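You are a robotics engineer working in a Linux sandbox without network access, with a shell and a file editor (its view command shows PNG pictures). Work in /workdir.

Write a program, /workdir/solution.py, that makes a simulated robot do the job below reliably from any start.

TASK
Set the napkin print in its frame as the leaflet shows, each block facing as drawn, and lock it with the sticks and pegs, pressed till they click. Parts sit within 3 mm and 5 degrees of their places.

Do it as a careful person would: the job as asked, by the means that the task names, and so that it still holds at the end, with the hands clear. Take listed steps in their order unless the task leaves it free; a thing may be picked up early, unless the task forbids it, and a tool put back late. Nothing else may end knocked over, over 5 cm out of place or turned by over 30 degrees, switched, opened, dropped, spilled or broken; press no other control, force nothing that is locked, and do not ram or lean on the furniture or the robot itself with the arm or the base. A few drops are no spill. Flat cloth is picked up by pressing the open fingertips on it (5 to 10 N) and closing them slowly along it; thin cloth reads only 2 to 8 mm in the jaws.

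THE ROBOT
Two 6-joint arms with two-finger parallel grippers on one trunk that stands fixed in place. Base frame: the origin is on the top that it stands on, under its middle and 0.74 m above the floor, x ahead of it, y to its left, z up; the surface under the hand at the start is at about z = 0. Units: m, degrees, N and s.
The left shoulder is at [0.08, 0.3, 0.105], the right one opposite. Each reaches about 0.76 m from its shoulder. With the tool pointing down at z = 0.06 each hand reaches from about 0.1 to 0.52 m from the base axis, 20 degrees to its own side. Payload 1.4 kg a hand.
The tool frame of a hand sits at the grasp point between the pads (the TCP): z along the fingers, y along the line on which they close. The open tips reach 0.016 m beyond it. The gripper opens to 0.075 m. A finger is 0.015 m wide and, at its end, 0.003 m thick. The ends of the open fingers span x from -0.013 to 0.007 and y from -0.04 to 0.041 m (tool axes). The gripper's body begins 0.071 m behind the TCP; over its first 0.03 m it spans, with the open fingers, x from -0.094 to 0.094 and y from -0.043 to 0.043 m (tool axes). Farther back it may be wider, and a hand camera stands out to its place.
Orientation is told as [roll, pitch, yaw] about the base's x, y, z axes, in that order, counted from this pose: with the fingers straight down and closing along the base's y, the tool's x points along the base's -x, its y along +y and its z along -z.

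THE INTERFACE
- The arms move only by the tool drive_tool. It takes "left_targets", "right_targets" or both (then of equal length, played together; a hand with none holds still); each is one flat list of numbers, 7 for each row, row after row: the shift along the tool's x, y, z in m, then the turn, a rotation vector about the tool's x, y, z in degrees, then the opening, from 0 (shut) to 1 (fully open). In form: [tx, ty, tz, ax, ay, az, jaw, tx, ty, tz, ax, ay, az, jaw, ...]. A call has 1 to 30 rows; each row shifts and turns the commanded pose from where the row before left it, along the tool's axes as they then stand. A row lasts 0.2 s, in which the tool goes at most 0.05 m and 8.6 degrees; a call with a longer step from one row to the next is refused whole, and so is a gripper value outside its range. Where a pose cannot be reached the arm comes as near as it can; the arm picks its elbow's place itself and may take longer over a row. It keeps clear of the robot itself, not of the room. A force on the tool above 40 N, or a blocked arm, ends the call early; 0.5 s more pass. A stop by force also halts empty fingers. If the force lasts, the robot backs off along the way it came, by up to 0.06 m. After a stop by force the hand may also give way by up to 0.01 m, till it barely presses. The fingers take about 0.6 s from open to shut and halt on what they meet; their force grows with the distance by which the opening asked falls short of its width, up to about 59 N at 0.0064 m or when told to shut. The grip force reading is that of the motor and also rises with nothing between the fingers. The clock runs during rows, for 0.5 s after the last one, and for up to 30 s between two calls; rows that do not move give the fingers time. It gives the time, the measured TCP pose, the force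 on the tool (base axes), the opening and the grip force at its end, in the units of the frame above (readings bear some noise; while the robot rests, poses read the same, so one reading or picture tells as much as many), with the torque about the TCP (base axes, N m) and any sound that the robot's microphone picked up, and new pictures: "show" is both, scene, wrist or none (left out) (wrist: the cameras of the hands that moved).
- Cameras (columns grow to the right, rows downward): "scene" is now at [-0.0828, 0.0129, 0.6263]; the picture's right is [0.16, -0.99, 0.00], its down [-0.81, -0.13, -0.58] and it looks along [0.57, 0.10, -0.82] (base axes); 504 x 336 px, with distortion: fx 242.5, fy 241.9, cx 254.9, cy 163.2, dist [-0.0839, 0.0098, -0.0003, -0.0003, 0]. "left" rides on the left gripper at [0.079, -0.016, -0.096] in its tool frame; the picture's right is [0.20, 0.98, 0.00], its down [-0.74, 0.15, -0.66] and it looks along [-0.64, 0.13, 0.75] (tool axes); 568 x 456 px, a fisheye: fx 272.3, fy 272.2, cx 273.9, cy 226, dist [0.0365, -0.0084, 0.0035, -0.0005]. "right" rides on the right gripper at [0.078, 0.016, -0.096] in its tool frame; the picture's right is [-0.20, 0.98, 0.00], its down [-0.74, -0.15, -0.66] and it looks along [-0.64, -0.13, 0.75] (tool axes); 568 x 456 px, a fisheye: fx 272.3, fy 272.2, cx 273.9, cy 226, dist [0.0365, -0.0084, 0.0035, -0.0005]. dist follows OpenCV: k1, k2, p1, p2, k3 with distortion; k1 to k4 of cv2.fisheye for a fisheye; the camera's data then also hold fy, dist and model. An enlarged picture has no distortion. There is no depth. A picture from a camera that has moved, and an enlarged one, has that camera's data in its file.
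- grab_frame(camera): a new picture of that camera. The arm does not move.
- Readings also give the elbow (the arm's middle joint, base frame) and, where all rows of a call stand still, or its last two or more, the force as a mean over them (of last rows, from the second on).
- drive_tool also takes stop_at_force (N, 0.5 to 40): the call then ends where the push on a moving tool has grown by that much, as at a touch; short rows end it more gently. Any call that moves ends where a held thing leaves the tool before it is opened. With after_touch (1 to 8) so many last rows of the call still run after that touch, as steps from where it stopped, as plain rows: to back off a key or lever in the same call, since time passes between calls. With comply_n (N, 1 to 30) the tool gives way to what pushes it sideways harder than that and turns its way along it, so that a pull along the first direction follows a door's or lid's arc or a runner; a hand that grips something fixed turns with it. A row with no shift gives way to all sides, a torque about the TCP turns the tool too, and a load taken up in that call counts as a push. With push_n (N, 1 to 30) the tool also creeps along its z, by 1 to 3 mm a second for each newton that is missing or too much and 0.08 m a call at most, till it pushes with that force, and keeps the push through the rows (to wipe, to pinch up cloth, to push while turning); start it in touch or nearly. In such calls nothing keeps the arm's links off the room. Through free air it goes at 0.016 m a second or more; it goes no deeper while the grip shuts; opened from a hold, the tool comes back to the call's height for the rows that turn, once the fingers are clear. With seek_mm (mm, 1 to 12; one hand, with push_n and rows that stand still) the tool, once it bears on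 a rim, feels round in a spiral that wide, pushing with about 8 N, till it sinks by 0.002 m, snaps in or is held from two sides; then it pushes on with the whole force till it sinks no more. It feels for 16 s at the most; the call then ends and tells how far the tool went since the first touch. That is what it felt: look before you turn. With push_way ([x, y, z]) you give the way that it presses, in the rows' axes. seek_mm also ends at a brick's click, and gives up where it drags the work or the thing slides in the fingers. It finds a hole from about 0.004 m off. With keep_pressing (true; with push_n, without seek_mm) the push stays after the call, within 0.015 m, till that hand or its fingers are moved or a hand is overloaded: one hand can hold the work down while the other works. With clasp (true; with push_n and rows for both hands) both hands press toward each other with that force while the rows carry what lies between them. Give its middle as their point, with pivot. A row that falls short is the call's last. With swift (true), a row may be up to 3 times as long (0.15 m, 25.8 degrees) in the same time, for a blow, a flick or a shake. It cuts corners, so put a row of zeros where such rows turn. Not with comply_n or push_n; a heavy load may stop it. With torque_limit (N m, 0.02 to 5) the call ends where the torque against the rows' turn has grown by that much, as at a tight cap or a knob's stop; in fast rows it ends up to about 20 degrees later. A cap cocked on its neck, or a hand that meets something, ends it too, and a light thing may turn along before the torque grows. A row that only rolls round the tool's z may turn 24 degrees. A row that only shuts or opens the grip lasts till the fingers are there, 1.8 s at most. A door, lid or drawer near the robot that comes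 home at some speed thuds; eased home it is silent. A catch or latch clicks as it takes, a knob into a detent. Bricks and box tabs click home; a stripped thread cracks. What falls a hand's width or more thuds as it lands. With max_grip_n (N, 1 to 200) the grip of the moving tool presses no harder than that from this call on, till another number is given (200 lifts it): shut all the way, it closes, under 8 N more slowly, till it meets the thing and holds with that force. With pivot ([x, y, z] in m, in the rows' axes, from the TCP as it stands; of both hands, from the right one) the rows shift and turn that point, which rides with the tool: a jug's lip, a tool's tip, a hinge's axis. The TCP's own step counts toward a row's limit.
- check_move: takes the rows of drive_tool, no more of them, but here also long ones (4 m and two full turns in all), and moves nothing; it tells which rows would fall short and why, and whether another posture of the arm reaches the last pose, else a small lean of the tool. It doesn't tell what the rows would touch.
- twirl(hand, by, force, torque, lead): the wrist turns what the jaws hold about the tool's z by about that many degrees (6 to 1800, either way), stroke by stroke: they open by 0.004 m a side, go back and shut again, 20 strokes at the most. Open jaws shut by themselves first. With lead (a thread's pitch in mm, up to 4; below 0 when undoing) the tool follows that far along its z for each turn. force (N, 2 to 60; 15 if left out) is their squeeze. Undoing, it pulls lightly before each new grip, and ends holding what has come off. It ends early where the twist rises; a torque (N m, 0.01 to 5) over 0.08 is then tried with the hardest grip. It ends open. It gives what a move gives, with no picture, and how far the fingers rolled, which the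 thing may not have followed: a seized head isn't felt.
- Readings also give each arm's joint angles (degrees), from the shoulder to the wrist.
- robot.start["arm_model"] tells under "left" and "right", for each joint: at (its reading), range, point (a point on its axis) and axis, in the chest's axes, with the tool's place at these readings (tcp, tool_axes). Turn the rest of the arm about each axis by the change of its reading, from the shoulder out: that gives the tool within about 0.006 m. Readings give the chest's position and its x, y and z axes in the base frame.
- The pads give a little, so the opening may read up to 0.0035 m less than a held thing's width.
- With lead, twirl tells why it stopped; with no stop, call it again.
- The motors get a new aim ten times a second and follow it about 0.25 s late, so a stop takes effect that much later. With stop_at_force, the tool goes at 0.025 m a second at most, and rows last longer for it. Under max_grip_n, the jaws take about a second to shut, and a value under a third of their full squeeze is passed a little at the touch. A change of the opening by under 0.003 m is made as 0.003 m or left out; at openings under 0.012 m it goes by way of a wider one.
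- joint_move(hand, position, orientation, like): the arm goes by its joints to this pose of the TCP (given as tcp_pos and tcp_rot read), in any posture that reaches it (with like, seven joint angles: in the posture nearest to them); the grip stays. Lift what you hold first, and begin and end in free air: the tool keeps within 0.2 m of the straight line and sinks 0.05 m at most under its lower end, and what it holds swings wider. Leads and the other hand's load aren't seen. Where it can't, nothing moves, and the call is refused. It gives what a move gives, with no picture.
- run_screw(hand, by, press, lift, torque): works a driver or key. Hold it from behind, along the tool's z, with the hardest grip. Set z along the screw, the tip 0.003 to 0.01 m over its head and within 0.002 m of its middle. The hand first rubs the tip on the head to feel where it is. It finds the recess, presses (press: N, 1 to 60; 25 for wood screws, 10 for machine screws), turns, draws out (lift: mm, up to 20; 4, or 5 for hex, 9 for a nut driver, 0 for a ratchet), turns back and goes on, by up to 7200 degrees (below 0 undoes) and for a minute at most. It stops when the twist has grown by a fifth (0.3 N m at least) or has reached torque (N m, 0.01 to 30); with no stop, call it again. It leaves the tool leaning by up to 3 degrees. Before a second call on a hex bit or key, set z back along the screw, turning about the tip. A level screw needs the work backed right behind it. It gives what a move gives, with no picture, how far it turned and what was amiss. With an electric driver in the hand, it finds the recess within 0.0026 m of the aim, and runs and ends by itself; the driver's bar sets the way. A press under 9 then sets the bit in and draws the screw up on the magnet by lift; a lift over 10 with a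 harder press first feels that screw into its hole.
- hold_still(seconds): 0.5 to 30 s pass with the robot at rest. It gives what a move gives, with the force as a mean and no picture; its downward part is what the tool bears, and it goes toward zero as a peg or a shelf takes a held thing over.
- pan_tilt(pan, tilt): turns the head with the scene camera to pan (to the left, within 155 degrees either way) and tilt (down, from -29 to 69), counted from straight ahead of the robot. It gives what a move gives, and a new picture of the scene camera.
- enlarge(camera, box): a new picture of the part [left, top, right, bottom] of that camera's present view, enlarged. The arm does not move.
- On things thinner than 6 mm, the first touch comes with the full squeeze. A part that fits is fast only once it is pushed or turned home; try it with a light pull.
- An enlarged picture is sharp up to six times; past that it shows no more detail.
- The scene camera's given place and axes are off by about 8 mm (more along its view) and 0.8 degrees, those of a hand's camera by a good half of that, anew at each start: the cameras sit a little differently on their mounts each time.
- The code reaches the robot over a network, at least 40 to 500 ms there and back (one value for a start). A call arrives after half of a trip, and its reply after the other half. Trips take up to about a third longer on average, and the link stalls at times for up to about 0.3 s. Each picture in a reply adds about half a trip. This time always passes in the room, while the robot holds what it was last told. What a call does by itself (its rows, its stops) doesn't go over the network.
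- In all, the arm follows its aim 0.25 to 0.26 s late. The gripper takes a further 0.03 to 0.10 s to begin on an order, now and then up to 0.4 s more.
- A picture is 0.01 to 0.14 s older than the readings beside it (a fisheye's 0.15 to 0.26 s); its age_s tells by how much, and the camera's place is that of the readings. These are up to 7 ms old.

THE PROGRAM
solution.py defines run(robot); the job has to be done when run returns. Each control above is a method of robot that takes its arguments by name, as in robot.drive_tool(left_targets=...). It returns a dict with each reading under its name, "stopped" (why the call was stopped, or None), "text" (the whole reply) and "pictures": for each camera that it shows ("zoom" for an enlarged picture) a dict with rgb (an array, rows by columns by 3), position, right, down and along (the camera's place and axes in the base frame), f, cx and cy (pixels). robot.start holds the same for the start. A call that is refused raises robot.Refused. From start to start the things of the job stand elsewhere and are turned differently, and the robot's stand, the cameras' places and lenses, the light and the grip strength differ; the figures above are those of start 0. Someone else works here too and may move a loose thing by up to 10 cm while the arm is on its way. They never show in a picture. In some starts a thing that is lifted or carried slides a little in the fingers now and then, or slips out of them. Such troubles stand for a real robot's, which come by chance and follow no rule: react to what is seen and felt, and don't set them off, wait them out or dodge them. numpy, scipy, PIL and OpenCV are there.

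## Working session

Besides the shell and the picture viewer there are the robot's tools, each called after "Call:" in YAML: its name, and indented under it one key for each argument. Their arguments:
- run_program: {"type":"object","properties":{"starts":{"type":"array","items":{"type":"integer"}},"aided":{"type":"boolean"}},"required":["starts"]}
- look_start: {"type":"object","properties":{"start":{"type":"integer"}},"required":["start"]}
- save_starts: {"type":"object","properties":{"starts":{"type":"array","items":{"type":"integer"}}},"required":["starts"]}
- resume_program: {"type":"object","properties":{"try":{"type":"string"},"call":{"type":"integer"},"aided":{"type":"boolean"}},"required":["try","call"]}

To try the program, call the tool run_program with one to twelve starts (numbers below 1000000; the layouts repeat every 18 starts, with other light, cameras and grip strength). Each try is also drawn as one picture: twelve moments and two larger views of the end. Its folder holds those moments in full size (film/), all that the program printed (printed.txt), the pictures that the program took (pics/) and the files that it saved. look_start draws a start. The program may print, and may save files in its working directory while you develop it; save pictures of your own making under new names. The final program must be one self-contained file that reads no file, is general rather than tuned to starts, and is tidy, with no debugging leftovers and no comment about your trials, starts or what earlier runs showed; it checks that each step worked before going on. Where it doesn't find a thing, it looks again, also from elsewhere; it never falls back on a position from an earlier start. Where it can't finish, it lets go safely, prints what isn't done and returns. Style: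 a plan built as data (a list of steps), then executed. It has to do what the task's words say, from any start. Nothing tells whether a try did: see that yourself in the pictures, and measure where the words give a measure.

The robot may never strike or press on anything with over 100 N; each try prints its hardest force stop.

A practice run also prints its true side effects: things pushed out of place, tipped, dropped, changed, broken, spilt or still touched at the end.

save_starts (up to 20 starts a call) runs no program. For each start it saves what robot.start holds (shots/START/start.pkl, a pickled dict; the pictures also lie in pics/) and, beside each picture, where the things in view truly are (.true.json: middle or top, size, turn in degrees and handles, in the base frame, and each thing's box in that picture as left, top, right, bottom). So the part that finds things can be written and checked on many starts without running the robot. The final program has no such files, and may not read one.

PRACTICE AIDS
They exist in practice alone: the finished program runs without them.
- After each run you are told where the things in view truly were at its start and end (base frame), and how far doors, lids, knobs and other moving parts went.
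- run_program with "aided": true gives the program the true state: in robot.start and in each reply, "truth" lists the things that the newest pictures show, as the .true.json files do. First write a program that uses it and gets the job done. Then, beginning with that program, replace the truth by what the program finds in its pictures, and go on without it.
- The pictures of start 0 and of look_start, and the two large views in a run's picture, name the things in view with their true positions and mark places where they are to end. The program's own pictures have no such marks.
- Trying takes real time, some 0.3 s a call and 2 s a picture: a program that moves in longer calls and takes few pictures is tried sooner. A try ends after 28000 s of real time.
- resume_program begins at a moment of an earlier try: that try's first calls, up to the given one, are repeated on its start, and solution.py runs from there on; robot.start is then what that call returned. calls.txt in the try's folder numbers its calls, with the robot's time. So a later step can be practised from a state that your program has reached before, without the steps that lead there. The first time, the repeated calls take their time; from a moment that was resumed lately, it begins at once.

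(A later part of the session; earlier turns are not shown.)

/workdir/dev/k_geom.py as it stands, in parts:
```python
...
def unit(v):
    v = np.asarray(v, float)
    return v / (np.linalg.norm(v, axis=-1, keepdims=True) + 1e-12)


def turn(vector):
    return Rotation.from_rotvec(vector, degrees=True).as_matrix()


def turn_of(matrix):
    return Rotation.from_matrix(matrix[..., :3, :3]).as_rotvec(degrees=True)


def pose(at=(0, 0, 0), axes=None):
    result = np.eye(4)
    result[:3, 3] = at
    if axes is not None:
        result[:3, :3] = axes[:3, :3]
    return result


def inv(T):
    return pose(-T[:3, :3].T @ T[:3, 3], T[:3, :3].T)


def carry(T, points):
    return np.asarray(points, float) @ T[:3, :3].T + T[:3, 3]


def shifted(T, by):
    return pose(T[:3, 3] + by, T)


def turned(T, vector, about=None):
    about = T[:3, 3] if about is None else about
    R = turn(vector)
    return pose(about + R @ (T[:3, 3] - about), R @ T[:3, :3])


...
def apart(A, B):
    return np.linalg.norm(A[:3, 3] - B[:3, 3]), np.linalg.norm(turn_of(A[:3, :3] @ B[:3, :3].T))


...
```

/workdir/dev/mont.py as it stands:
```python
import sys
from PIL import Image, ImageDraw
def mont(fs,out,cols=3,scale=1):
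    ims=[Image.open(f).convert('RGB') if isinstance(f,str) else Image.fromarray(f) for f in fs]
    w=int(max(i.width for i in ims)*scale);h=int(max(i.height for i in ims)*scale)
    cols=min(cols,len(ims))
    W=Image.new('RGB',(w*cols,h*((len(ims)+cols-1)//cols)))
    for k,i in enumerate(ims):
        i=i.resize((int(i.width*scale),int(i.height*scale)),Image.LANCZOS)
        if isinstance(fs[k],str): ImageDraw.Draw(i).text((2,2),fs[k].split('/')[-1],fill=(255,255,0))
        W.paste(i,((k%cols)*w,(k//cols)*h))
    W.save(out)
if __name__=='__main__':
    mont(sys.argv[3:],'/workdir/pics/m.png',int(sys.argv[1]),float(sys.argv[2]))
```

View /workdir/pics/m.png

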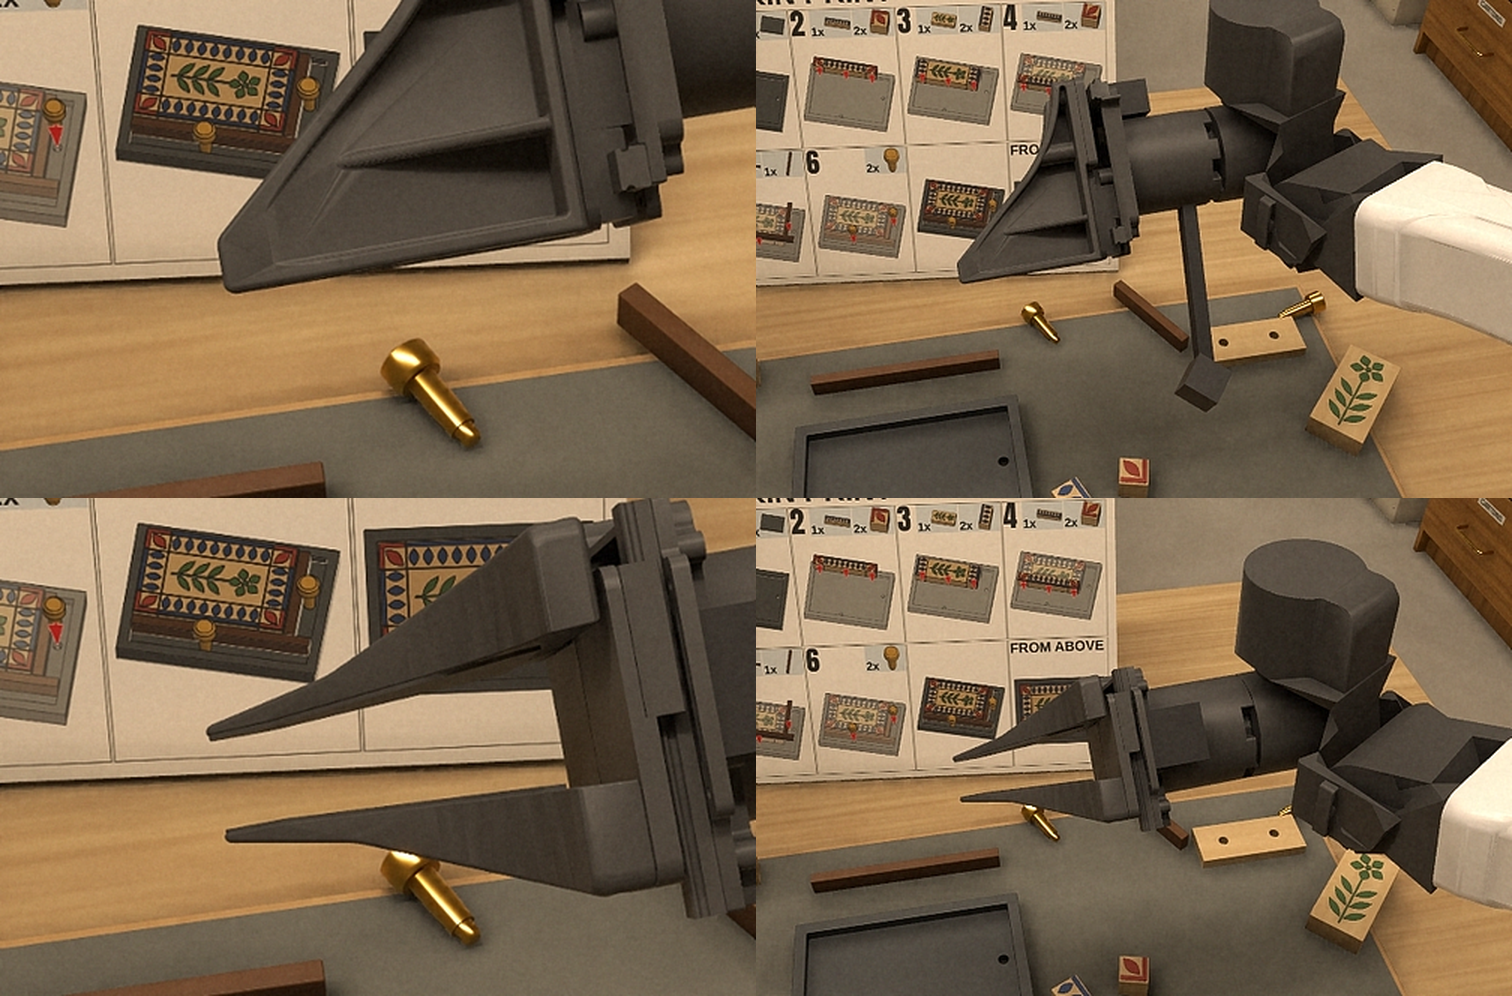

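```bash
cd /workdir; cat > dev/k_view.py <<'E'
class View:
    """One picture with its lens; `pose` is the camera's place as the robot reads it."""

    def __init__(self, picture):
        axes = np.array([picture["right"], picture["down"], picture["along"]], float).T
        self.pose = pose(np.array(picture["position"]) * 1000, Rotation.from_matrix(axes).as_matrix())
        self.focal = np.array([picture["f"], picture.get("fy", picture["f"])], float)
        self.centre = np.array([picture["cx"], picture["cy"]], float)
        self.lens, self.dist = picture.get("model"), np.array(picture.get("dist", np.zeros(5)), float)
        self.rgb = np.asarray(picture["rgb"])
        self.size = np.array(self.rgb.shape[1::-1])
        self.log = np.log(cv2.GaussianBlur(self.rgb.astype(np.float32), (0, 0), 0.7) + 10)
        self.valid = np.ones(self.rgb.shape[:2], np.uint8)
        if self.lens == "fisheye":
            rows, columns = np.indices(self.valid.shape)
            self.valid[np.hypot(columns - self.centre[0], rows - self.centre[1]) > 1.03 * self.focal[0]] = 0

    def pixels(self, points):
        """Where points given in the camera's axes show."""
        k, flat, depth = self.dist, points[..., :2], points[..., 2:]
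        if self.lens == "fisheye":
            radius = np.linalg.norm(flat, axis=-1, keepdims=True) + 1e-9
            t = np.arctan2(radius, depth)
            q = flat / radius * t * (1 + t ** 2 * (k[0] + t ** 2 * (k[1] + t ** 2 * (k[2] + t ** 2 * k[3]))))
        else:
            q = flat / np.maximum(depth, 1.0)
            r2 = np.minimum((q * q).sum(-1, keepdims=True), 3.0)
            q = q * (1 + k[0] * r2 + k[1] * r2 ** 2)
        return q * self.focal + self.centre

    def rays(self, pixels):
        k, q = self.dist, (np.asarray(pixels, float) - self.centre) / self.focal
        seen = radius = np.linalg.norm(q, axis=-1, keepdims=True) + 1e-9
        terms = k[:4] if self.lens == "fisheye" else [k[0], k[1], 0, 0]
        for _ in range(8):
            radius = seen / (1 + sum(term * radius ** (2 * i + 2) for i, term in enumerate(terms)))
        t = radius if self.lens == "fisheye" else np.arctan(radius)
        return np.concatenate([q / seen * np.sin(t), np.cos(t)], -1)

    def inside(self, pixels, border=3):
        within = np.all((pixels >= border) & (pixels <= self.size - 1 - border), -1)
        index = np.clip(np.rint(pixels), 0, self.size - 1).astype(int)
        return within & (self.valid[index[..., 1], index[..., 0]] > 0)

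    def sample(self, pixels, image=None):
        grid = pixels.reshape(len(pixels), -1, 2).astype(np.float32)
        image = self.log if image is None else image
        values = cv2.remap(image, grid[..., 0], grid[..., 1], cv2.INTER_LINEAR, borderMode=cv2.BORDER_REPLICATE)
        return values.reshape(pixels.shape[:-1] + image.shape[2:])


E
cat > dev/k_edges.py <<'E'
class Solid:
    """A convex body."""

    def __init__(self, corners):
        hull = ConvexHull(corners)
        self.corners = np.asarray(corners, float)[hull.vertices]
        self.planes = np.unique(hull.equations.round(6), axis=0)
        self.middle = self.corners.mean(0)
        self.radius = np.linalg.norm(self.corners - self.middle, axis=1).max()

    def distance(self, points):
        return (points @ self.planes[:, :3].T + self.planes[:, 3]).max(-1)

    def hides(self, eye, points, grow):
        start = self.planes[:, :3] @ eye + self.planes[:, 3] - grow
        slope = (points - eye) @ self.planes[:, :3].T
        cross = -start / np.where(np.abs(slope) < 1e-9, 1e-9, slope)
        enter = np.where(slope < 0, cross, 0).max(-1)
        leave = np.where(slope >= 0, cross, 1).min(-1)
        return enter < leave


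def box(low, high):
    return Solid(list(itertools.product(*zip(low, high))))


ANY = (0.0, 0.0, 0.0)
BRIGHTER = (1.0, 1.0, 1.0)
DARKER = (-1.0, -1.0, -1.0)


def edge(start, end, side, facing=(), contrast=ANY, weight=1.0, spacing=3.0, inset=0.5):
    """Samples along a straight edge, one row each.

    The edge shows when every direction in `facing` points at the camera. `contrast` is how the
    colour changes when crossing it toward `side`.
    """
    start, end = np.array(start, float), np.array(end, float)
    count = max(1, round(np.linalg.norm(end - start) / spacing))
    points = start + np.outer((np.arange(count) + inset) / (count - 1 + 2 * inset), end - start)
    facing = np.ravel([*facing, ANY, ANY][:2])
    rest = np.concatenate([unit(end - start), unit(side), facing, unit(contrast), [weight]])
    return np.column_stack([points, np.tile(rest, (count, 1))])


POINT, ALONG, SIDE, FACE_A, FACE_B, CONTRAST = (slice(i, i + 3) for i in range(0, 18, 3))
WEIGHT = 18


def box_edges(low, high, weight=1.0, spacing=3.0):
    rows, limits = [], np.array([low, high], float)
    for axis in range(3):
        a, b = (axis + 1) % 3, (axis + 2) % 3
        for i, j in itertools.product((0, 1), repeat=2):
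            ends = limits.copy()
            ends[:, a], ends[:, b] = limits[i, a], limits[j, b]
            first, second = np.eye(3)[a] * (2 * i - 1), np.eye(3)[b] * (2 * j - 1)
            for facing, side, share in (((first, second), first - second, 0.5), ((first, -second), second, 1),
                                        ((-first, second), first, 1)):
                rows.append(edge(*ends, side, facing, ANY, weight * share, spacing, 1.0))
    return np.vstack(rows)


@dataclass
class Sighting:
    """A shape's pose in a camera's axes, with how well its edges matched."""
    pose: np.ndarray
    match: float = 0.0
    count: int = 0
    shown: float = 0.0
    information: np.ndarray = None


def visible_edges(view, shape, T, screens):
    """The edge samples of a shape at T that the camera can see, and what share of them that is."""
    eye = inv(T)[:3, 3]
    rows = shape.edges(eye)
    sight = unit(eye - rows[:, POINT])
    rows = rows[((sight * rows[:, FACE_A]).sum(1) >= 0) & ((sight * rows[:, FACE_B]).sum(1) >= 0)]
    for solid in shape.solids if len(shape.solids) > 1 else ():
        rows = rows[~solid.hides(eye, rows[:, POINT], -0.4)]
    total = max(len(rows), 1)
    rows = rows[view.inside(view.pixels(carry(T, rows[:, POINT])))]
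    for solid, S, grow in screens:
        if len(rows):
            local = inv(S)
            rows = rows[~solid.hides(local[:3, 3], carry(local @ T, rows[:, POINT]), grow)]
    return rows, len(rows) / total


def project_edges(view, rows, T):
    points = carry(T, rows[:, POINT])
    at = view.pixels(points)
    along = unit(view.pixels(points + 0.2 * rows[:, ALONG] @ T[:3, :3].T) - at)
    normal = along[:, ::-1] * [1, -1]
    side = view.pixels(points + 0.2 * rows[:, SIDE] @ T[:3, :3].T) - at
    return at, along, normal * np.where((normal * side).sum(1, keepdims=True) < 0, -1, 1)


def edge_response(rows, gradient):
    contrast = rows[:, CONTRAST].reshape(len(rows), *[1] * (gradient.ndim - 2), 3)
    return np.where(np.any(contrast, -1), (gradient * contrast).sum(-1), np.linalg.norm(gradient, axis=-1))


def find_edges(view, rows, T, reach):
    """For each sample, the offsets and strengths of the four best edges across it in the picture."""
    at, along, normal = project_edges(view, rows, T)
    steps = np.arange(-reach - 2, reach + 3)
    grid = (at[:, None, None] + steps[:, None, None] * normal[:, None, None]
            + np.array([-1.2, 0, 1.2])[:, None] * along[:, None, None])
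    profile = view.sample(grid).mean(2)
    response = edge_response(rows, (profile[:, 2:] - profile[:, :-2]) / 2)
    before, peak, after = response[:, :-2], response[:, 1:-1], response[:, 2:]
    strength = np.where((peak > before) & (peak >= after), peak, 0)
    offset = steps[2:-2] + np.clip((before - after) / (2 * (before - 2 * peak + after) - 1e-9), -0.5, 0.5)
    best = np.argsort(-strength, 1)[:, :4]
    strength, offset = np.take_along_axis(strength, best, 1), np.take_along_axis(offset, best, 1)
    return at, normal, offset, np.clip((strength - 0.012) / 0.07, 0, 1) * (0.6 + 0.4 * strength / (strength[:, :1] + 1e-6))


def nudged(T, step):
    return pose(T[:3, 3] + step[:3], turn(step[3:]) @ T[:3, :3])


def difference(T, reference):
    return np.concatenate([T[:3, 3] - reference[:3, 3], turn_of(T[:3, :3] @ reference[:3, :3].T)])


def edge_slopes(view, points, origin, normal):
    """How far each sample moves across its edge, in pixels, per millimetre and degree of the pose."""
    at = view.pixels(points)
    shift = np.stack([((view.pixels(points + 0.05 * axis) - at) * normal).sum(1) / 0.05 for axis in np.eye(3)], 1)
    return np.column_stack([shift, np.radians(np.cross(points - origin, shift))])


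def fit(view, shape, T, prior, screens=(), reaches=(10, 5, 3), anchor=None):
    """Moves a shape from T (camera axes) onto its edges; `prior` is the information that holds it at `anchor`."""
    anchor = T if anchor is None else anchor
    for reach in reaches:
        rows, shown = visible_edges(view, shape, T, screens)
        if len(rows) < 8:
            return Sighting(T, information=prior)
        at, normal, offsets, strengths = find_edges(view, rows, T, reach)
        slopes = edge_slopes(view, carry(T, rows[:, POINT]), T[:3, 3], normal)
        index, start, step = np.arange(len(rows)), T, np.zeros(6)
        away = difference(start, anchor)
        for scale in np.geomspace(0.6 * reach, max(0.7, 0.2 * reach), 6):
            errors = offsets - (slopes @ step)[:, None]
            merits = strengths / (1 + (errors / scale) ** 2) ** 2
            best = merits.argmax(1)
            weights = merits[index, best] * rows[:, WEIGHT] / max(scale, 1.0) ** 2
            information = (slopes * weights[:, None]).T @ slopes
            step = np.linalg.solve(information + prior, slopes.T @ (weights * offsets[index, best]) - prior @ away)
        T = nudged(start, step)
    close = (strengths * np.exp(-((offsets - (slopes @ step)[:, None]) / 1.5) ** 2)).max(1)
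    return Sighting(T, float(np.average(close, weights=rows[:, WEIGHT])), len(rows), shown, information)


def spread(millimetres, degrees, axes=np.eye(3)):
    """The information matrix for given uncertainties along and about the columns of `axes`."""
    result = np.zeros((6, 6))
    result[:3, :3] = axes @ np.diag(np.ones(3) / np.square(millimetres)) @ axes.T
    result[3:, 3:] = axes @ np.diag(np.ones(3) / np.square(degrees)) @ axes.T
    return result


def slide_to_edges(view, shape, T, screens=(), reach=40, spins=(-4, -2, 0, 2, 4), sizes=(0.96, 1, 1.04)):
    """A coarse search: the camera turn and range that lay most of a shape's edges on edges of the picture."""
    rows, _ = visible_edges(view, shape, T, screens)
    if len(rows) < 8:
        return T
    rows = rows[::max(1, len(rows) // 160)]
    smooth = cv2.GaussianBlur(view.log, (0, 0), 1.3)
    gradients = np.dstack([cv2.Sobel(smooth, cv2.CV_32F, *way) / 8 for way in ((1, 0), (0, 1))]) * view.valid[..., None]
    sight = unit(carry(T, rows[:, POINT]).mean(0))
    middle = view.pixels(sight * 100)
    shifts = np.array(list(itertools.product(np.arange(-reach, reach + 1, 3), repeat=2)), float)
    turns = turn(np.degrees(np.cross(sight, view.rays(middle + shifts))))
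    best = (-1, T)
    for spin, size in itertools.product(spins, sizes):
        trial = shifted(turned(T, sight * spin, sight * 0), sight * (size - 1) * np.linalg.norm(T[:3, 3]))
        normal = project_edges(view, rows, trial)[2]
        at = view.pixels(np.einsum("sij,nj->nsi", turns, carry(trial, rows[:, POINT])))
        index = np.clip(np.rint(at), 0, view.size - 1).astype(int)
        found = gradients[index[..., 1], index[..., 0]]
        across = found[..., :3] * normal[:, None, :1] + found[..., 3:] * normal[:, None, 1:]
        score = rows[:, WEIGHT] @ np.clip(edge_response(rows, across), 0, 0.07)
        if score.max() > best[0]:
            best = (score.max(), pose(axes=turns[score.argmax()]) @ trial)
    return best[1]


E
cat > dev/draw.py <<'E'
import sys; sys.path.insert(0,'/workdir/dev')
from mont import mont
import pickle, json, glob, time
np.set_printoptions(suppress=True,precision=2,linewidth=170)
def draw(view,items,scale=2,screens=(),img=None):
    im=cv2.resize(view.rgb,None,fx=scale,fy=scale,interpolation=cv2.INTER_CUBIC) if img is None else img
    for shape,T,col in items:
        rows,_=visible_edges(view,shape,T,screens)
        for u in view.pixels(carry(T,rows[:,POINT])):
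            cv2.circle(im,tuple(np.rint(((u+.5)*scale-.5)*16).astype(int)),16,col,-1,cv2.LINE_AA,4)
    return im
def ortho(view,T,lo,hi,res=.2,z=0):
    xs=np.arange(lo[0],hi[0],res);ys=np.arange(hi[1],lo[1],-res)
    g=np.stack([*np.meshgrid(xs,ys),np.full((len(ys),len(xs)),z)],-1)
    return view.sample(view.pixels(carry(T,g)),view.rgb)
def grid(im,lo,hi,res,step=10):
    im=im.copy()
    for x in np.arange(np.ceil(lo[0]/step)*step,hi[0],step):
        c=int(round((x-lo[0])/res)); im[:,c]=im[:,c]*.5+np.array([127,0,127]); cv2.putText(im,'%g'%x,(c+2,10),0,.35,(255,255,255))
    for y in np.arange(np.ceil(lo[1]/step)*step,hi[1],step):
        c=min(int(round((hi[1]-y)/res)),len(im)-1); im[c]=im[c]*.5+np.array([127,0,127]); cv2.putText(im,'%g'%y,(2,c-2),0,.35,(255,255,255))
    return im
E
cat > /tmp/a.py <<'E'
for f in 'k_geom k_kin k_view k_edges draw'.split(): exec(open(f'/workdir/dev/{f}.py').read())
L=pickle.load(open('runs/005_start0/log.pkl','rb'))
class Sh:
    def __init__(s,rows,solids): s.rows=rows;s.solids=solids
    def edges(s,eye): return s.rows
def frame(ox=71.5,oy=95.5,ix=61.5,iy=85.5,top=19,floor=10):
    rows=[]
    for n,t,o,i,ol,il in ((X,Y,ox,ix,oy,iy),(-X,Y,ox,ix,oy,iy),(Y,X,oy,iy,ox,ix),(-Y,X,oy,iy,ox,ix)):
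        rows+=[edge(n*i-t*il+Z*top,n*i+t*il+Z*top,n,[-n],BRIGHTER,spacing=4),edge(n*i-t*il+Z*floor,n*i+t*il+Z*floor,-n,[-n],BRIGHTER,spacing=4),
          edge(n*i-t*il+Z*top,n*i+t*il+Z*top,n,[n],ANY,.4,spacing=4),
          edge(n*o-t*ol+Z*top,n*o+t*ol+Z*top,-n,[n],BRIGHTER,spacing=4),edge(n*o-t*ol,n*o+t*ol,n,[n],BRIGHTER,.5,spacing=4),
          edge(n*o-t*ol+Z*top,n*o+t*ol+Z*top,n,[-n],ANY,.5,spacing=4)]
    return Sh(np.vstack(rows),[box((ix,-oy,0),(ox,oy,top)),box((-ox,-oy,0),(-ix,oy,top)),box((-ox,iy,0),(ox,oy,top)),box((-ox,-oy,0),(ox,-iy,top))])
F=pose([290,50,9]);sh=frame();ims=[];fits=[]
for i in range(9,14):
    e=L[i];v=View(e['full']);T0=inv(v.pose)@F
    t=time.time();T1=slide_to_edges(v,sh,T0);t=time.time()-t
    s=fit(v,sh,T1,spread(30,10))
    C=F@inv(s.pose);print(i,round(t,2),round(s.match,2),s.count,'cam err',difference(C,v.pose))
    z=View(e['zoom']);s2=fit(z,sh,s.pose,spread(30,10),reaches=(5,3));print('   zoom',round(s2.match,2),difference(F@inv(s2.pose),v.pose))
    fits.append((v,s.pose));fits.append((z,s2.pose))
    ims.append(draw(v,[(sh,T0,(255,0,0)),(sh,s.pose,(0,255,0))]))
ims.append(draw(z,[(sh,s2.pose,(0,255,0))],1.6))
mont(ims,'pics/m.png',3,.6)
pickle.dump([p for v,p in fits],open('/tmp/fits.pkl','wb'))
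E
python3 /tmp/a.py
```

```text
9 0.79 0.91 277 cam err [-3.02 -5.15  1.2  -0.28 -2.63 -1.13]
   zoom 0.82 [-3.59 -4.63  0.92 -0.46 -2.77 -1.22]
10 0.41 0.89 328 cam err [-4.38 -4.84  1.37 -0.44 -2.9  -1.38]
   zoom 0.8 [-4.22 -4.58  1.37 -0.51 -2.84 -1.42]
11 0.47 0.91 356 cam err [-3.57 -6.89  1.38 -1.62 -2.04 -1.37]
   zoom 0.85 [-4.38 -8.35  1.11 -1.29 -2.19 -1.19]
12 0.36 0.91 335 cam err [-5.79 -3.22  5.53 -0.15 -2.53 -1.37]
   zoom 0.89 [-6.62 -2.01  5.26 -0.48 -2.78 -1.52]
13 0.39 0.92 350 cam err [ -9.1  -10.86   5.44  -1.46  -1.93  -1.16]
   zoom 0.91 [ -9.76 -10.92   5.41  -1.38  -2.09  -1.13]
```

View /workdir/pics/m.png

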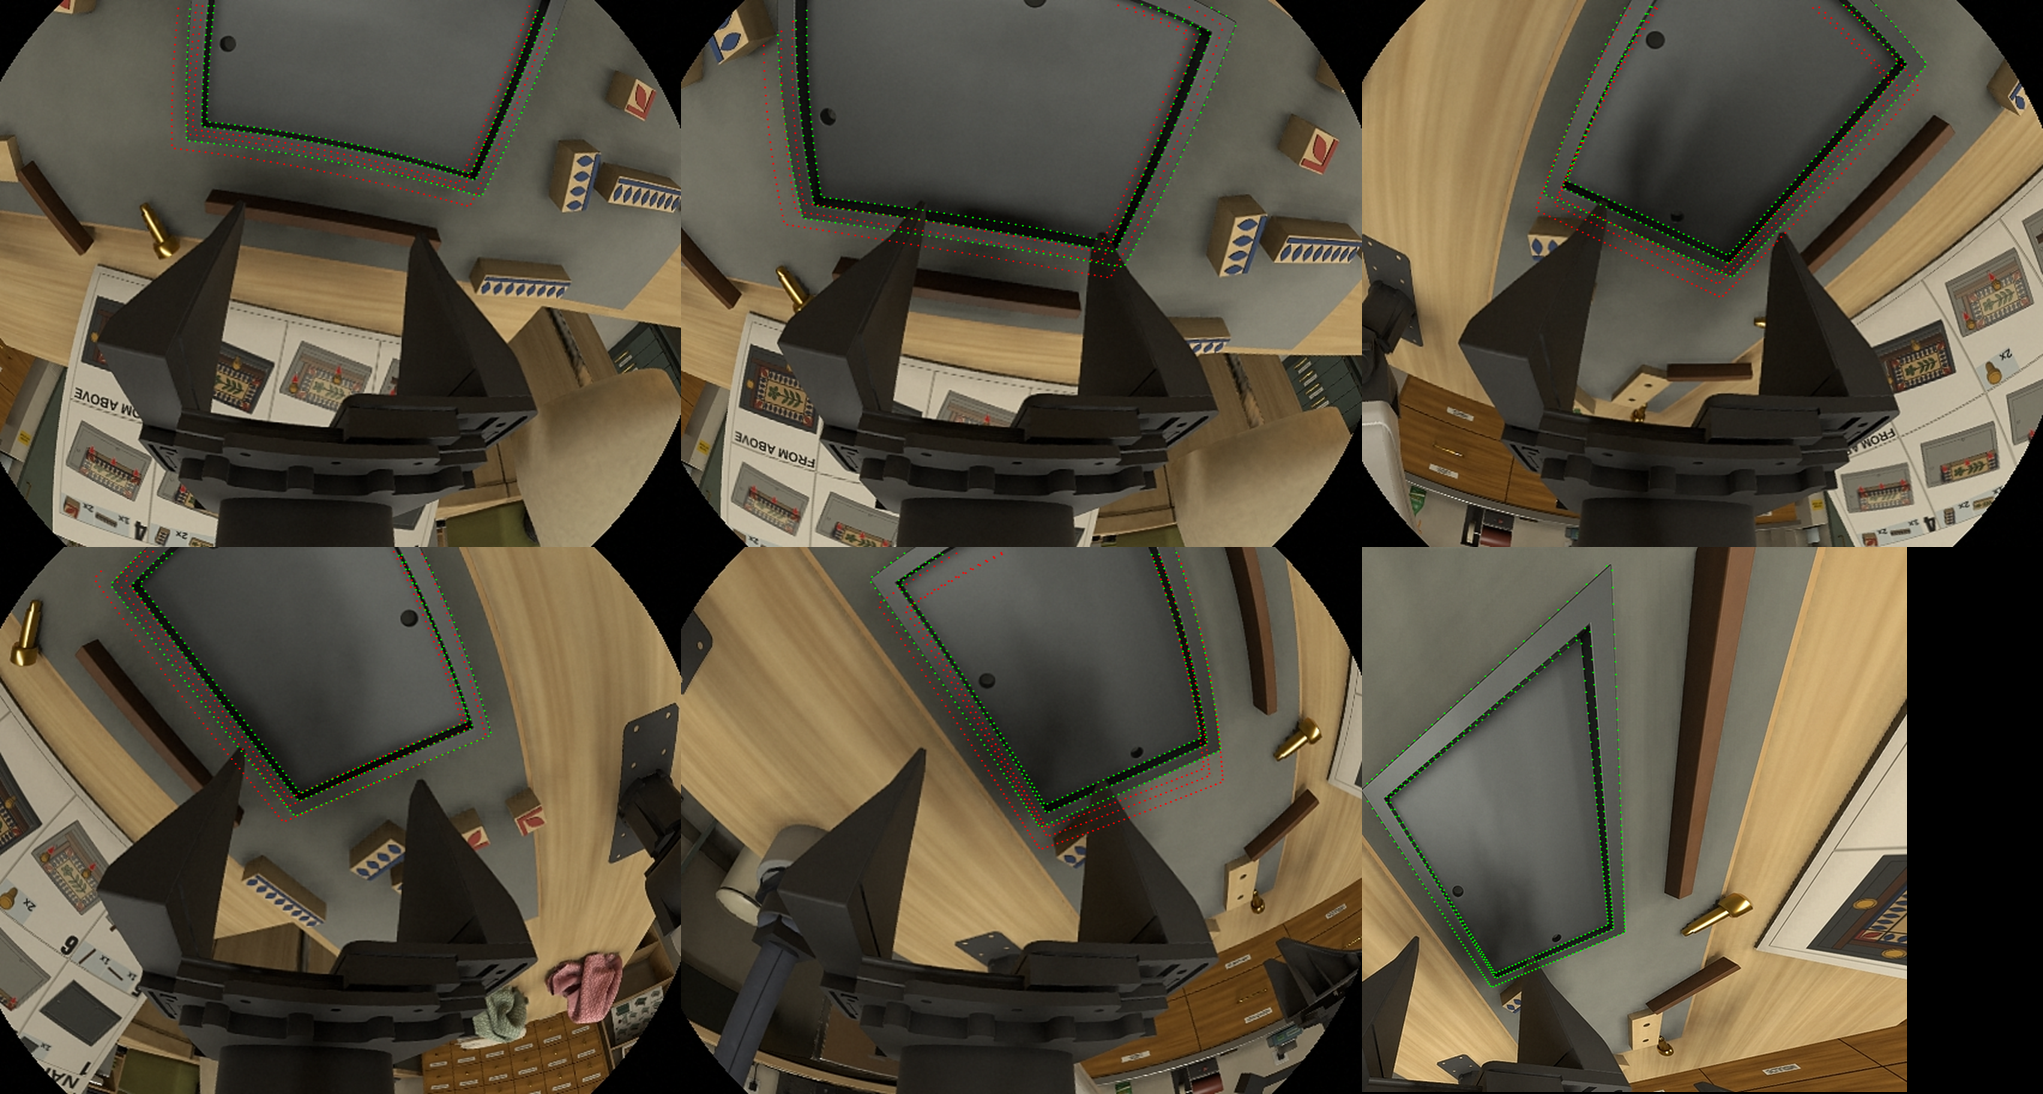

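```bash
cd /workdir; cat >> dev/draw.py <<'E'
class Sh:
    def __init__(s,rows,solids=()): s.rows=rows;s.solids=solids
    def edges(s,eye): return s.rows
def bundle(make,params,shots,iters=4,free=None,prior=None,reach=3,sig=3.,screens=None):
    """shots: list of [view,T]; make(**params)->shape whose edges(eye) keep their count"""
    free=free or list(params); params=dict(params)
    for it in range(iters):
        sh=make(**params); n=len(free); H=np.eye(n)/sig**2; g=np.zeros(n); ms=[]
        for k,s in enumerate(shots):
            v=s[0]; P=spread(30,10) if prior is None else prior; sc=screens[k] if screens else ()
            f=fit(v,sh,s[1],P,sc,reaches=(reach,3)); s[1]=T=f.pose; ms.append(f.match)
            eye=inv(T)[:3,3]; all_=sh.edges(eye)
            tag=Sh(np.column_stack([all_,np.arange(len(all_))]),sh.solids)
            rows,_=visible_edges(v,tag,T,sc); idx=rows[:,-1].astype(int)
            at,nrm,off,st=find_edges(v,rows,T,reach)
            m=st/(1+(off/(.5*reach))**2)**2; b=m.argmax(1); i=np.arange(len(rows)); w=m[i,b]*rows[:,WEIGHT]; r=off[i,b]
            A=edge_slopes(v,carry(T,rows[:,POINT]),T[:3,3],nrm)
            B=np.stack([((v.pixels(carry(T,make(**{**params,p:params[p]+.002}).edges(eye)[idx][:,POINT]))-at)*nrm).sum(1)/.002 for p in free],1)
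            AA=np.linalg.inv((A*w[:,None]).T@A+P); BA=(B*w[:,None]).T@A
            H+=(B*w[:,None]).T@B-BA@AA@BA.T; g+=B.T@(w*r)-BA@AA@(A.T@(w*r))
        d=np.linalg.solve(H,g)
        for p,x in zip(free,d): params[p]+=x
    print({p:(round(float(params[p]),2),round(float(s),2)) for p,s in zip(free,np.sqrt(np.diag(np.linalg.inv(H))))},np.round(ms,2))
    return params
E
cat > /tmp/a.py <<'E'
for f in 'k_geom k_kin k_view k_edges draw'.split(): exec(open(f'/workdir/dev/{f}.py').read())
L=pickle.load(open('runs/005_start0/log.pkl','rb'))
for i in (1,3,4,5,15,16,21):
    e=L[i];v=View(e['full']);z=View(e['zoom'])
    g=np.stack(np.meshgrid(np.arange(568.),np.arange(568.)),-1)
    a=v.sample(v.pixels(z.rays(g)*100))[...,0];b=cv2.GaussianBlur(z.log[...,0],(0,0),z.focal[0]/272*.7)
    W=np.eye(2,3,dtype=np.float32);cv2.findTransformECC(a,b,W,cv2.MOTION_TRANSLATION)
    print(round(z.focal[0]/272,2),W[:,2],np.round(apart(v.pose,z.pose),2),end='; ')
print()
def circle(c,r,z,n=16,contrast=BRIGHTER,w=1):
    return [edge(np.array([*c,z])+r*np.array([np.cos(a),np.sin(a),0])-.01*np.array([-np.sin(a),np.cos(a),0]),np.array([*c,z])+r*np.array([np.cos(a),np.sin(a),0])+.01*np.array([-np.sin(a),np.cos(a),0]),[np.cos(a),np.sin(a),0],[Z],contrast,w) for a in np.arange(n)*2*np.pi/n]
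def frame(ox=71.5,oy=95.5,ix=61.5,iy=85.5,top=19,floor=10,ax=-52,ay=13,bx=13,by=-76,r=4):
    rows=circle((ax,ay),r,floor)+circle((bx,by),r,floor)
    for n,t,o,i,ol,il in ((X,Y,ox,ix,oy,iy),(-X,Y,ox,ix,oy,iy),(Y,X,oy,iy,ox,ix),(-Y,X,oy,iy,ox,ix)):
        il=round(il)-2;ol=round(ol)-2
        rows+=[edge(n*i-t*il+Z*top,n*i+t*il+Z*top,n,[-n],BRIGHTER,spacing=4),edge(n*i-t*il+Z*floor,n*i+t*il+Z*floor,-n,[-n],BRIGHTER,spacing=4),
          edge(n*i-t*il+Z*top,n*i+t*il+Z*top,n,[n],ANY,.1,spacing=4),
          edge(n*o-t*ol+Z*top,n*o+t*ol+Z*top,-n,[n],BRIGHTER,spacing=4),edge(n*o-t*ol,n*o+t*ol,n,[n],BRIGHTER,.5,spacing=4),
          edge(n*o-t*ol+Z*top,n*o+t*ol+Z*top,n,[-n],ANY,.1,spacing=4)]
    return Sh(np.vstack(rows),[box((ix,-oy,0),(ox,oy,top)),box((-ox,-oy,0),(-ix,oy,top)),box((-ox,iy,0),(ox,oy,top)),box((-ox,-oy,0),(ox,-iy,top))])
P=pickle.load(open('/tmp/fits.pkl','rb'))
shots=[[View(L[9+k//2]['zoom' if k%2 else 'full']),P[k]] for k in range(10)]
from PIL import Image
d=json.load(open('runs/002_start0/pics/006_zoom.json'));d['rgb']=np.array(Image.open('runs/002_start0/pics/006_zoom.png').convert('RGB'));v=View(d)
T=slide_to_edges(v,frame(),inv(v.pose)@pose([290,50,9]));shots.append([v,T])
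p=dict(ox=71.5,oy=95.5,ix=61.4,iy=85.4,top=19,floor=10,ax=-52,ay=13,bx=13,by=-76,r=4)
p=bundle(frame,p,shots,free=['ox','ix','iy','floor','ax','ay','bx','by','r'],reach=6)
p=bundle(frame,p,shots,free=['ox','ix','iy','floor','ax','ay','bx','by','r','top'])
print(difference(pose([290,50,9])@inv(shots[-1][1]),v.pose))
mont([draw(shots[k][0],[(frame(**p),shots[k][1],(0,255,0))]) for k in (1,10)],'pics/m.png',2,.8)
E
python3 /tmp/a.py
```

```text
3.95 [1.69 0.58] [0.1 0. ]; 2.42 [1.16 1.09] [0. 0.]; 3.03 [1.56 1.24] [0. 0.]; 3.42 [1.62 0.93] [0. 0.]; 1.64 [0.8  0.78] [0. 0.]; 1.85 [0.89 0.63] [0. 0.]; 3.97 [2.54 1.52] [0. 0.]; 
{'ox': (71.27, 0.09), 'ix': (61.67, 0.06), 'iy': (85.76, 0.07), 'floor': (9.59, 0.06), 'ax': (-51.83, 0.08), 'ay': (13.01, 0.08), 'bx': (12.92, 0.09), 'by': (-75.72, 0.1), 'r': (4.53, 0.03)} [0.96 0.88 0.91 0.84 0.91 0.89 0.95 0.96 0.93 0.94 0.94]
{'ox': (71.2, 0.1), 'ix': (61.62, 0.06), 'iy': (85.59, 0.08), 'floor': (9.04, 0.34), 'ax': (-51.7, 0.08), 'ay': (13.0, 0.09), 'bx': (12.87, 0.09), 'by': (-75.51, 0.11), 'r': (4.53, 0.03), 'top': (18.28, 0.34)} [0.97 0.88 0.92 0.84 0.91 0.88 0.96 0.95 0.93 0.94 0.93]
[ 1.61  0.98 -3.43 -0.23  0.43 -0.21]
```

View /workdir/pics/m.png

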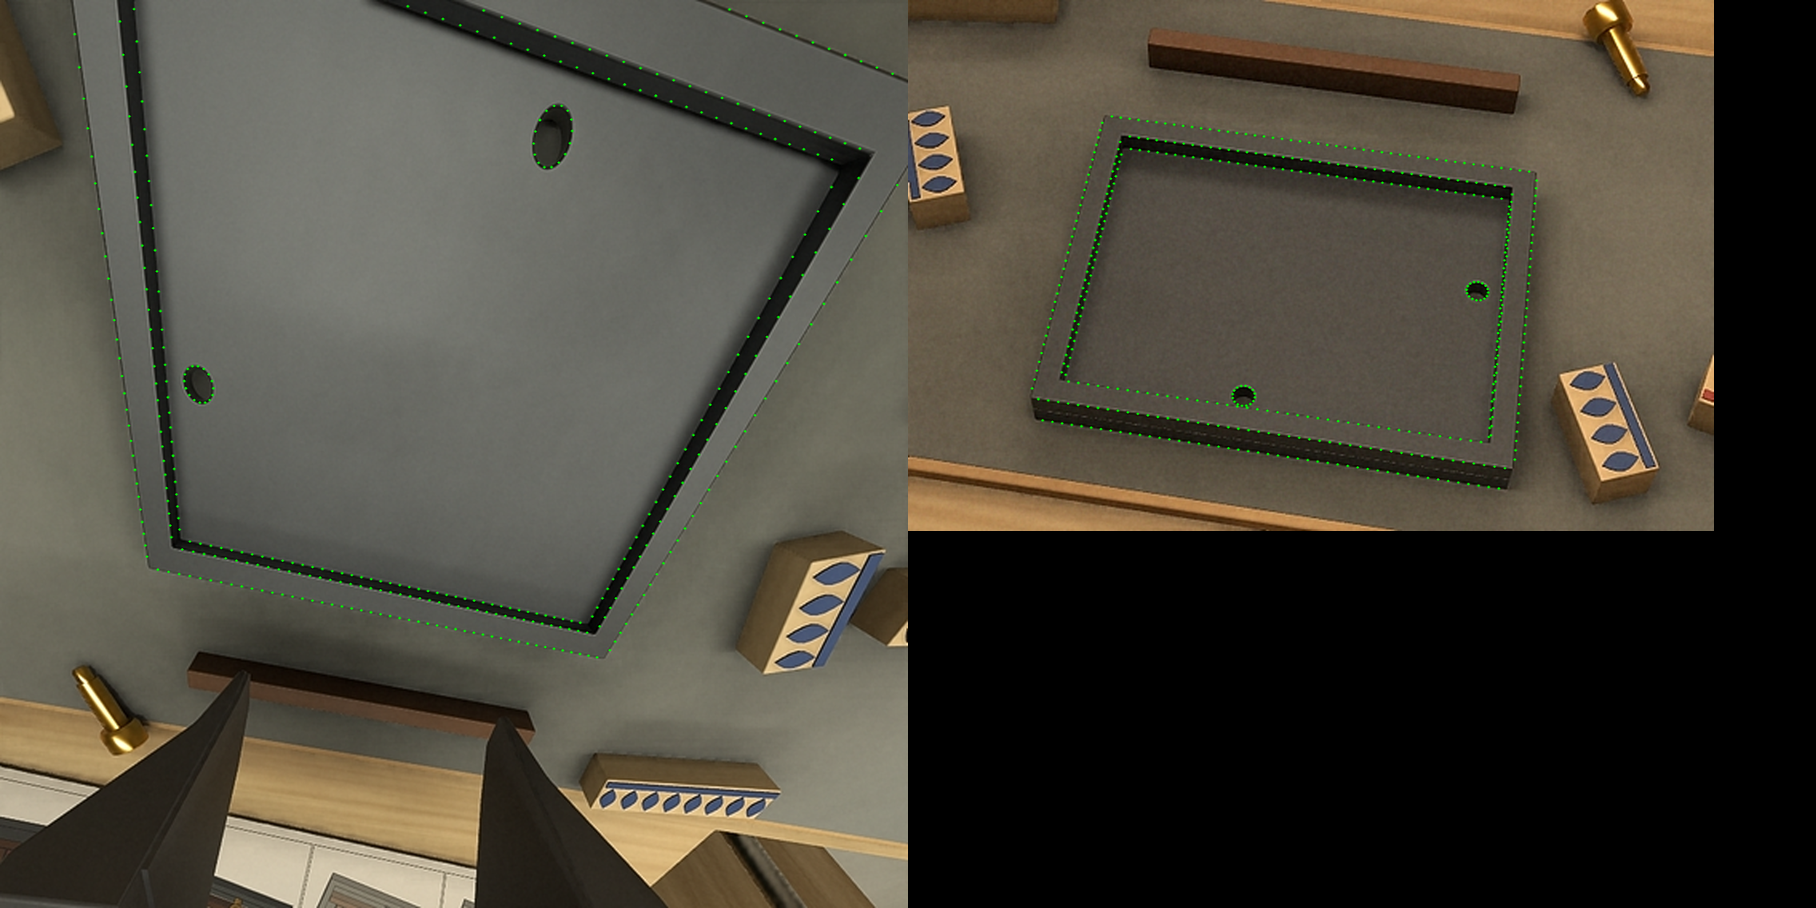

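```bash
cd /workdir; sed -i 's/self.centre = np.array(\[picture\["cx"\], picture\["cy"\]\], float)/self.centre = np.array([picture["cx"], picture["cy"]], float) - 0.5/' dev/k_view.py; cat > /tmp/a.py <<'E'
for f in 'k_geom k_kin k_view k_edges draw'.split(): exec(open(f'/workdir/dev/{f}.py').read())
L=pickle.load(open('runs/005_start0/log.pkl','rb'))
def blk(l,w): return Sh(box_edges((-l/2,-w/2,-11.5),(l/2,w/2,10.5),spacing=1.5))
ims=[];out={}
for i,(l,w),c,yaw in ((1,(24,24),(253,228),-84),(2,(24,24),(253,228),-84),(0,(24,24),(253,228),-84),(3,(48,24),(326,215),23),(4,(48,24),(326,215),23),(5,(48,24),(326,215),23),(6,(96,24),(309,296),103),(7,(96,24),(309,296),103),(8,(96,24),(309,296),103),(15,(96,48),(309,-340),-45),(16,(96,48),(309,-340),-45),(17,(96,48),(309,-340),-45)):
    e=L[i];v=View(e['full']);z=View(e['zoom']);sh=blk(l,w);W=pose([*c,20.5],turn(yaw*Z))
    T=slide_to_edges(v,sh,inv(v.pose)@W,reach=24);s=fit(v,sh,T,spread(6,3),reaches=(5,3))
    vv=z if l>24 else v
    s=fit(vv,sh,s.pose,spread(6,3),reaches=(6,3));out[i]=s.pose
    print(i,round(s.match,2),difference(W@inv(s.pose),v.pose))
    if i in (1,2,3,4,6,15):
        res=.1 if l<90 else .125;lo=(-l/2-3,-w/2-3);hi=(l/2+3,w/2+3)
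        ims.append(grid(ortho(vv,s.pose,lo,hi,res,11.5),lo,hi,res,4 if l<90 else 8))
pickle.dump(out,open('/tmp/blk.pkl','wb'))
mont(ims,'pics/m.png',2,1)
E
python3 /tmp/a.py
```

```text
1 0.13 [ 7.62  9.16  4.38 -1.67 10.96  0.22]
2 0.89 [-7.96 12.18  7.95 -2.86 -3.39 -1.98]
0 0.06 [ 0.92 -1.42 -6.43  3.95  4.12 -3.28]
3 0.85 [ 4.09 -2.71 11.64  0.44 -0.32 -1.01]
4 0.81 [-8.19  6.36  6.81 -4.12 -4.09 -0.92]
5 0.84 [-6.27 -0.51  8.61  0.12 -3.04 -1.12]
6 0.83 [-3.27  0.83  4.67  0.06 -3.12 -1.06]
7 0.89 [-2.65 -8.41  8.17  1.31 -2.34 -0.55]
8 0.86 [14.59  2.42 14.07 -1.05  4.75 -1.03]
15 0.98 [ 6.38 -5.42  2.82  3.06  1.6  -0.63]
16 0.87 [ -7.5  -14.25  11.31   6.65  -3.23  -0.47]
17 0.95 [ 3.59 -1.68 -3.71  2.06  1.76 -0.92]
```

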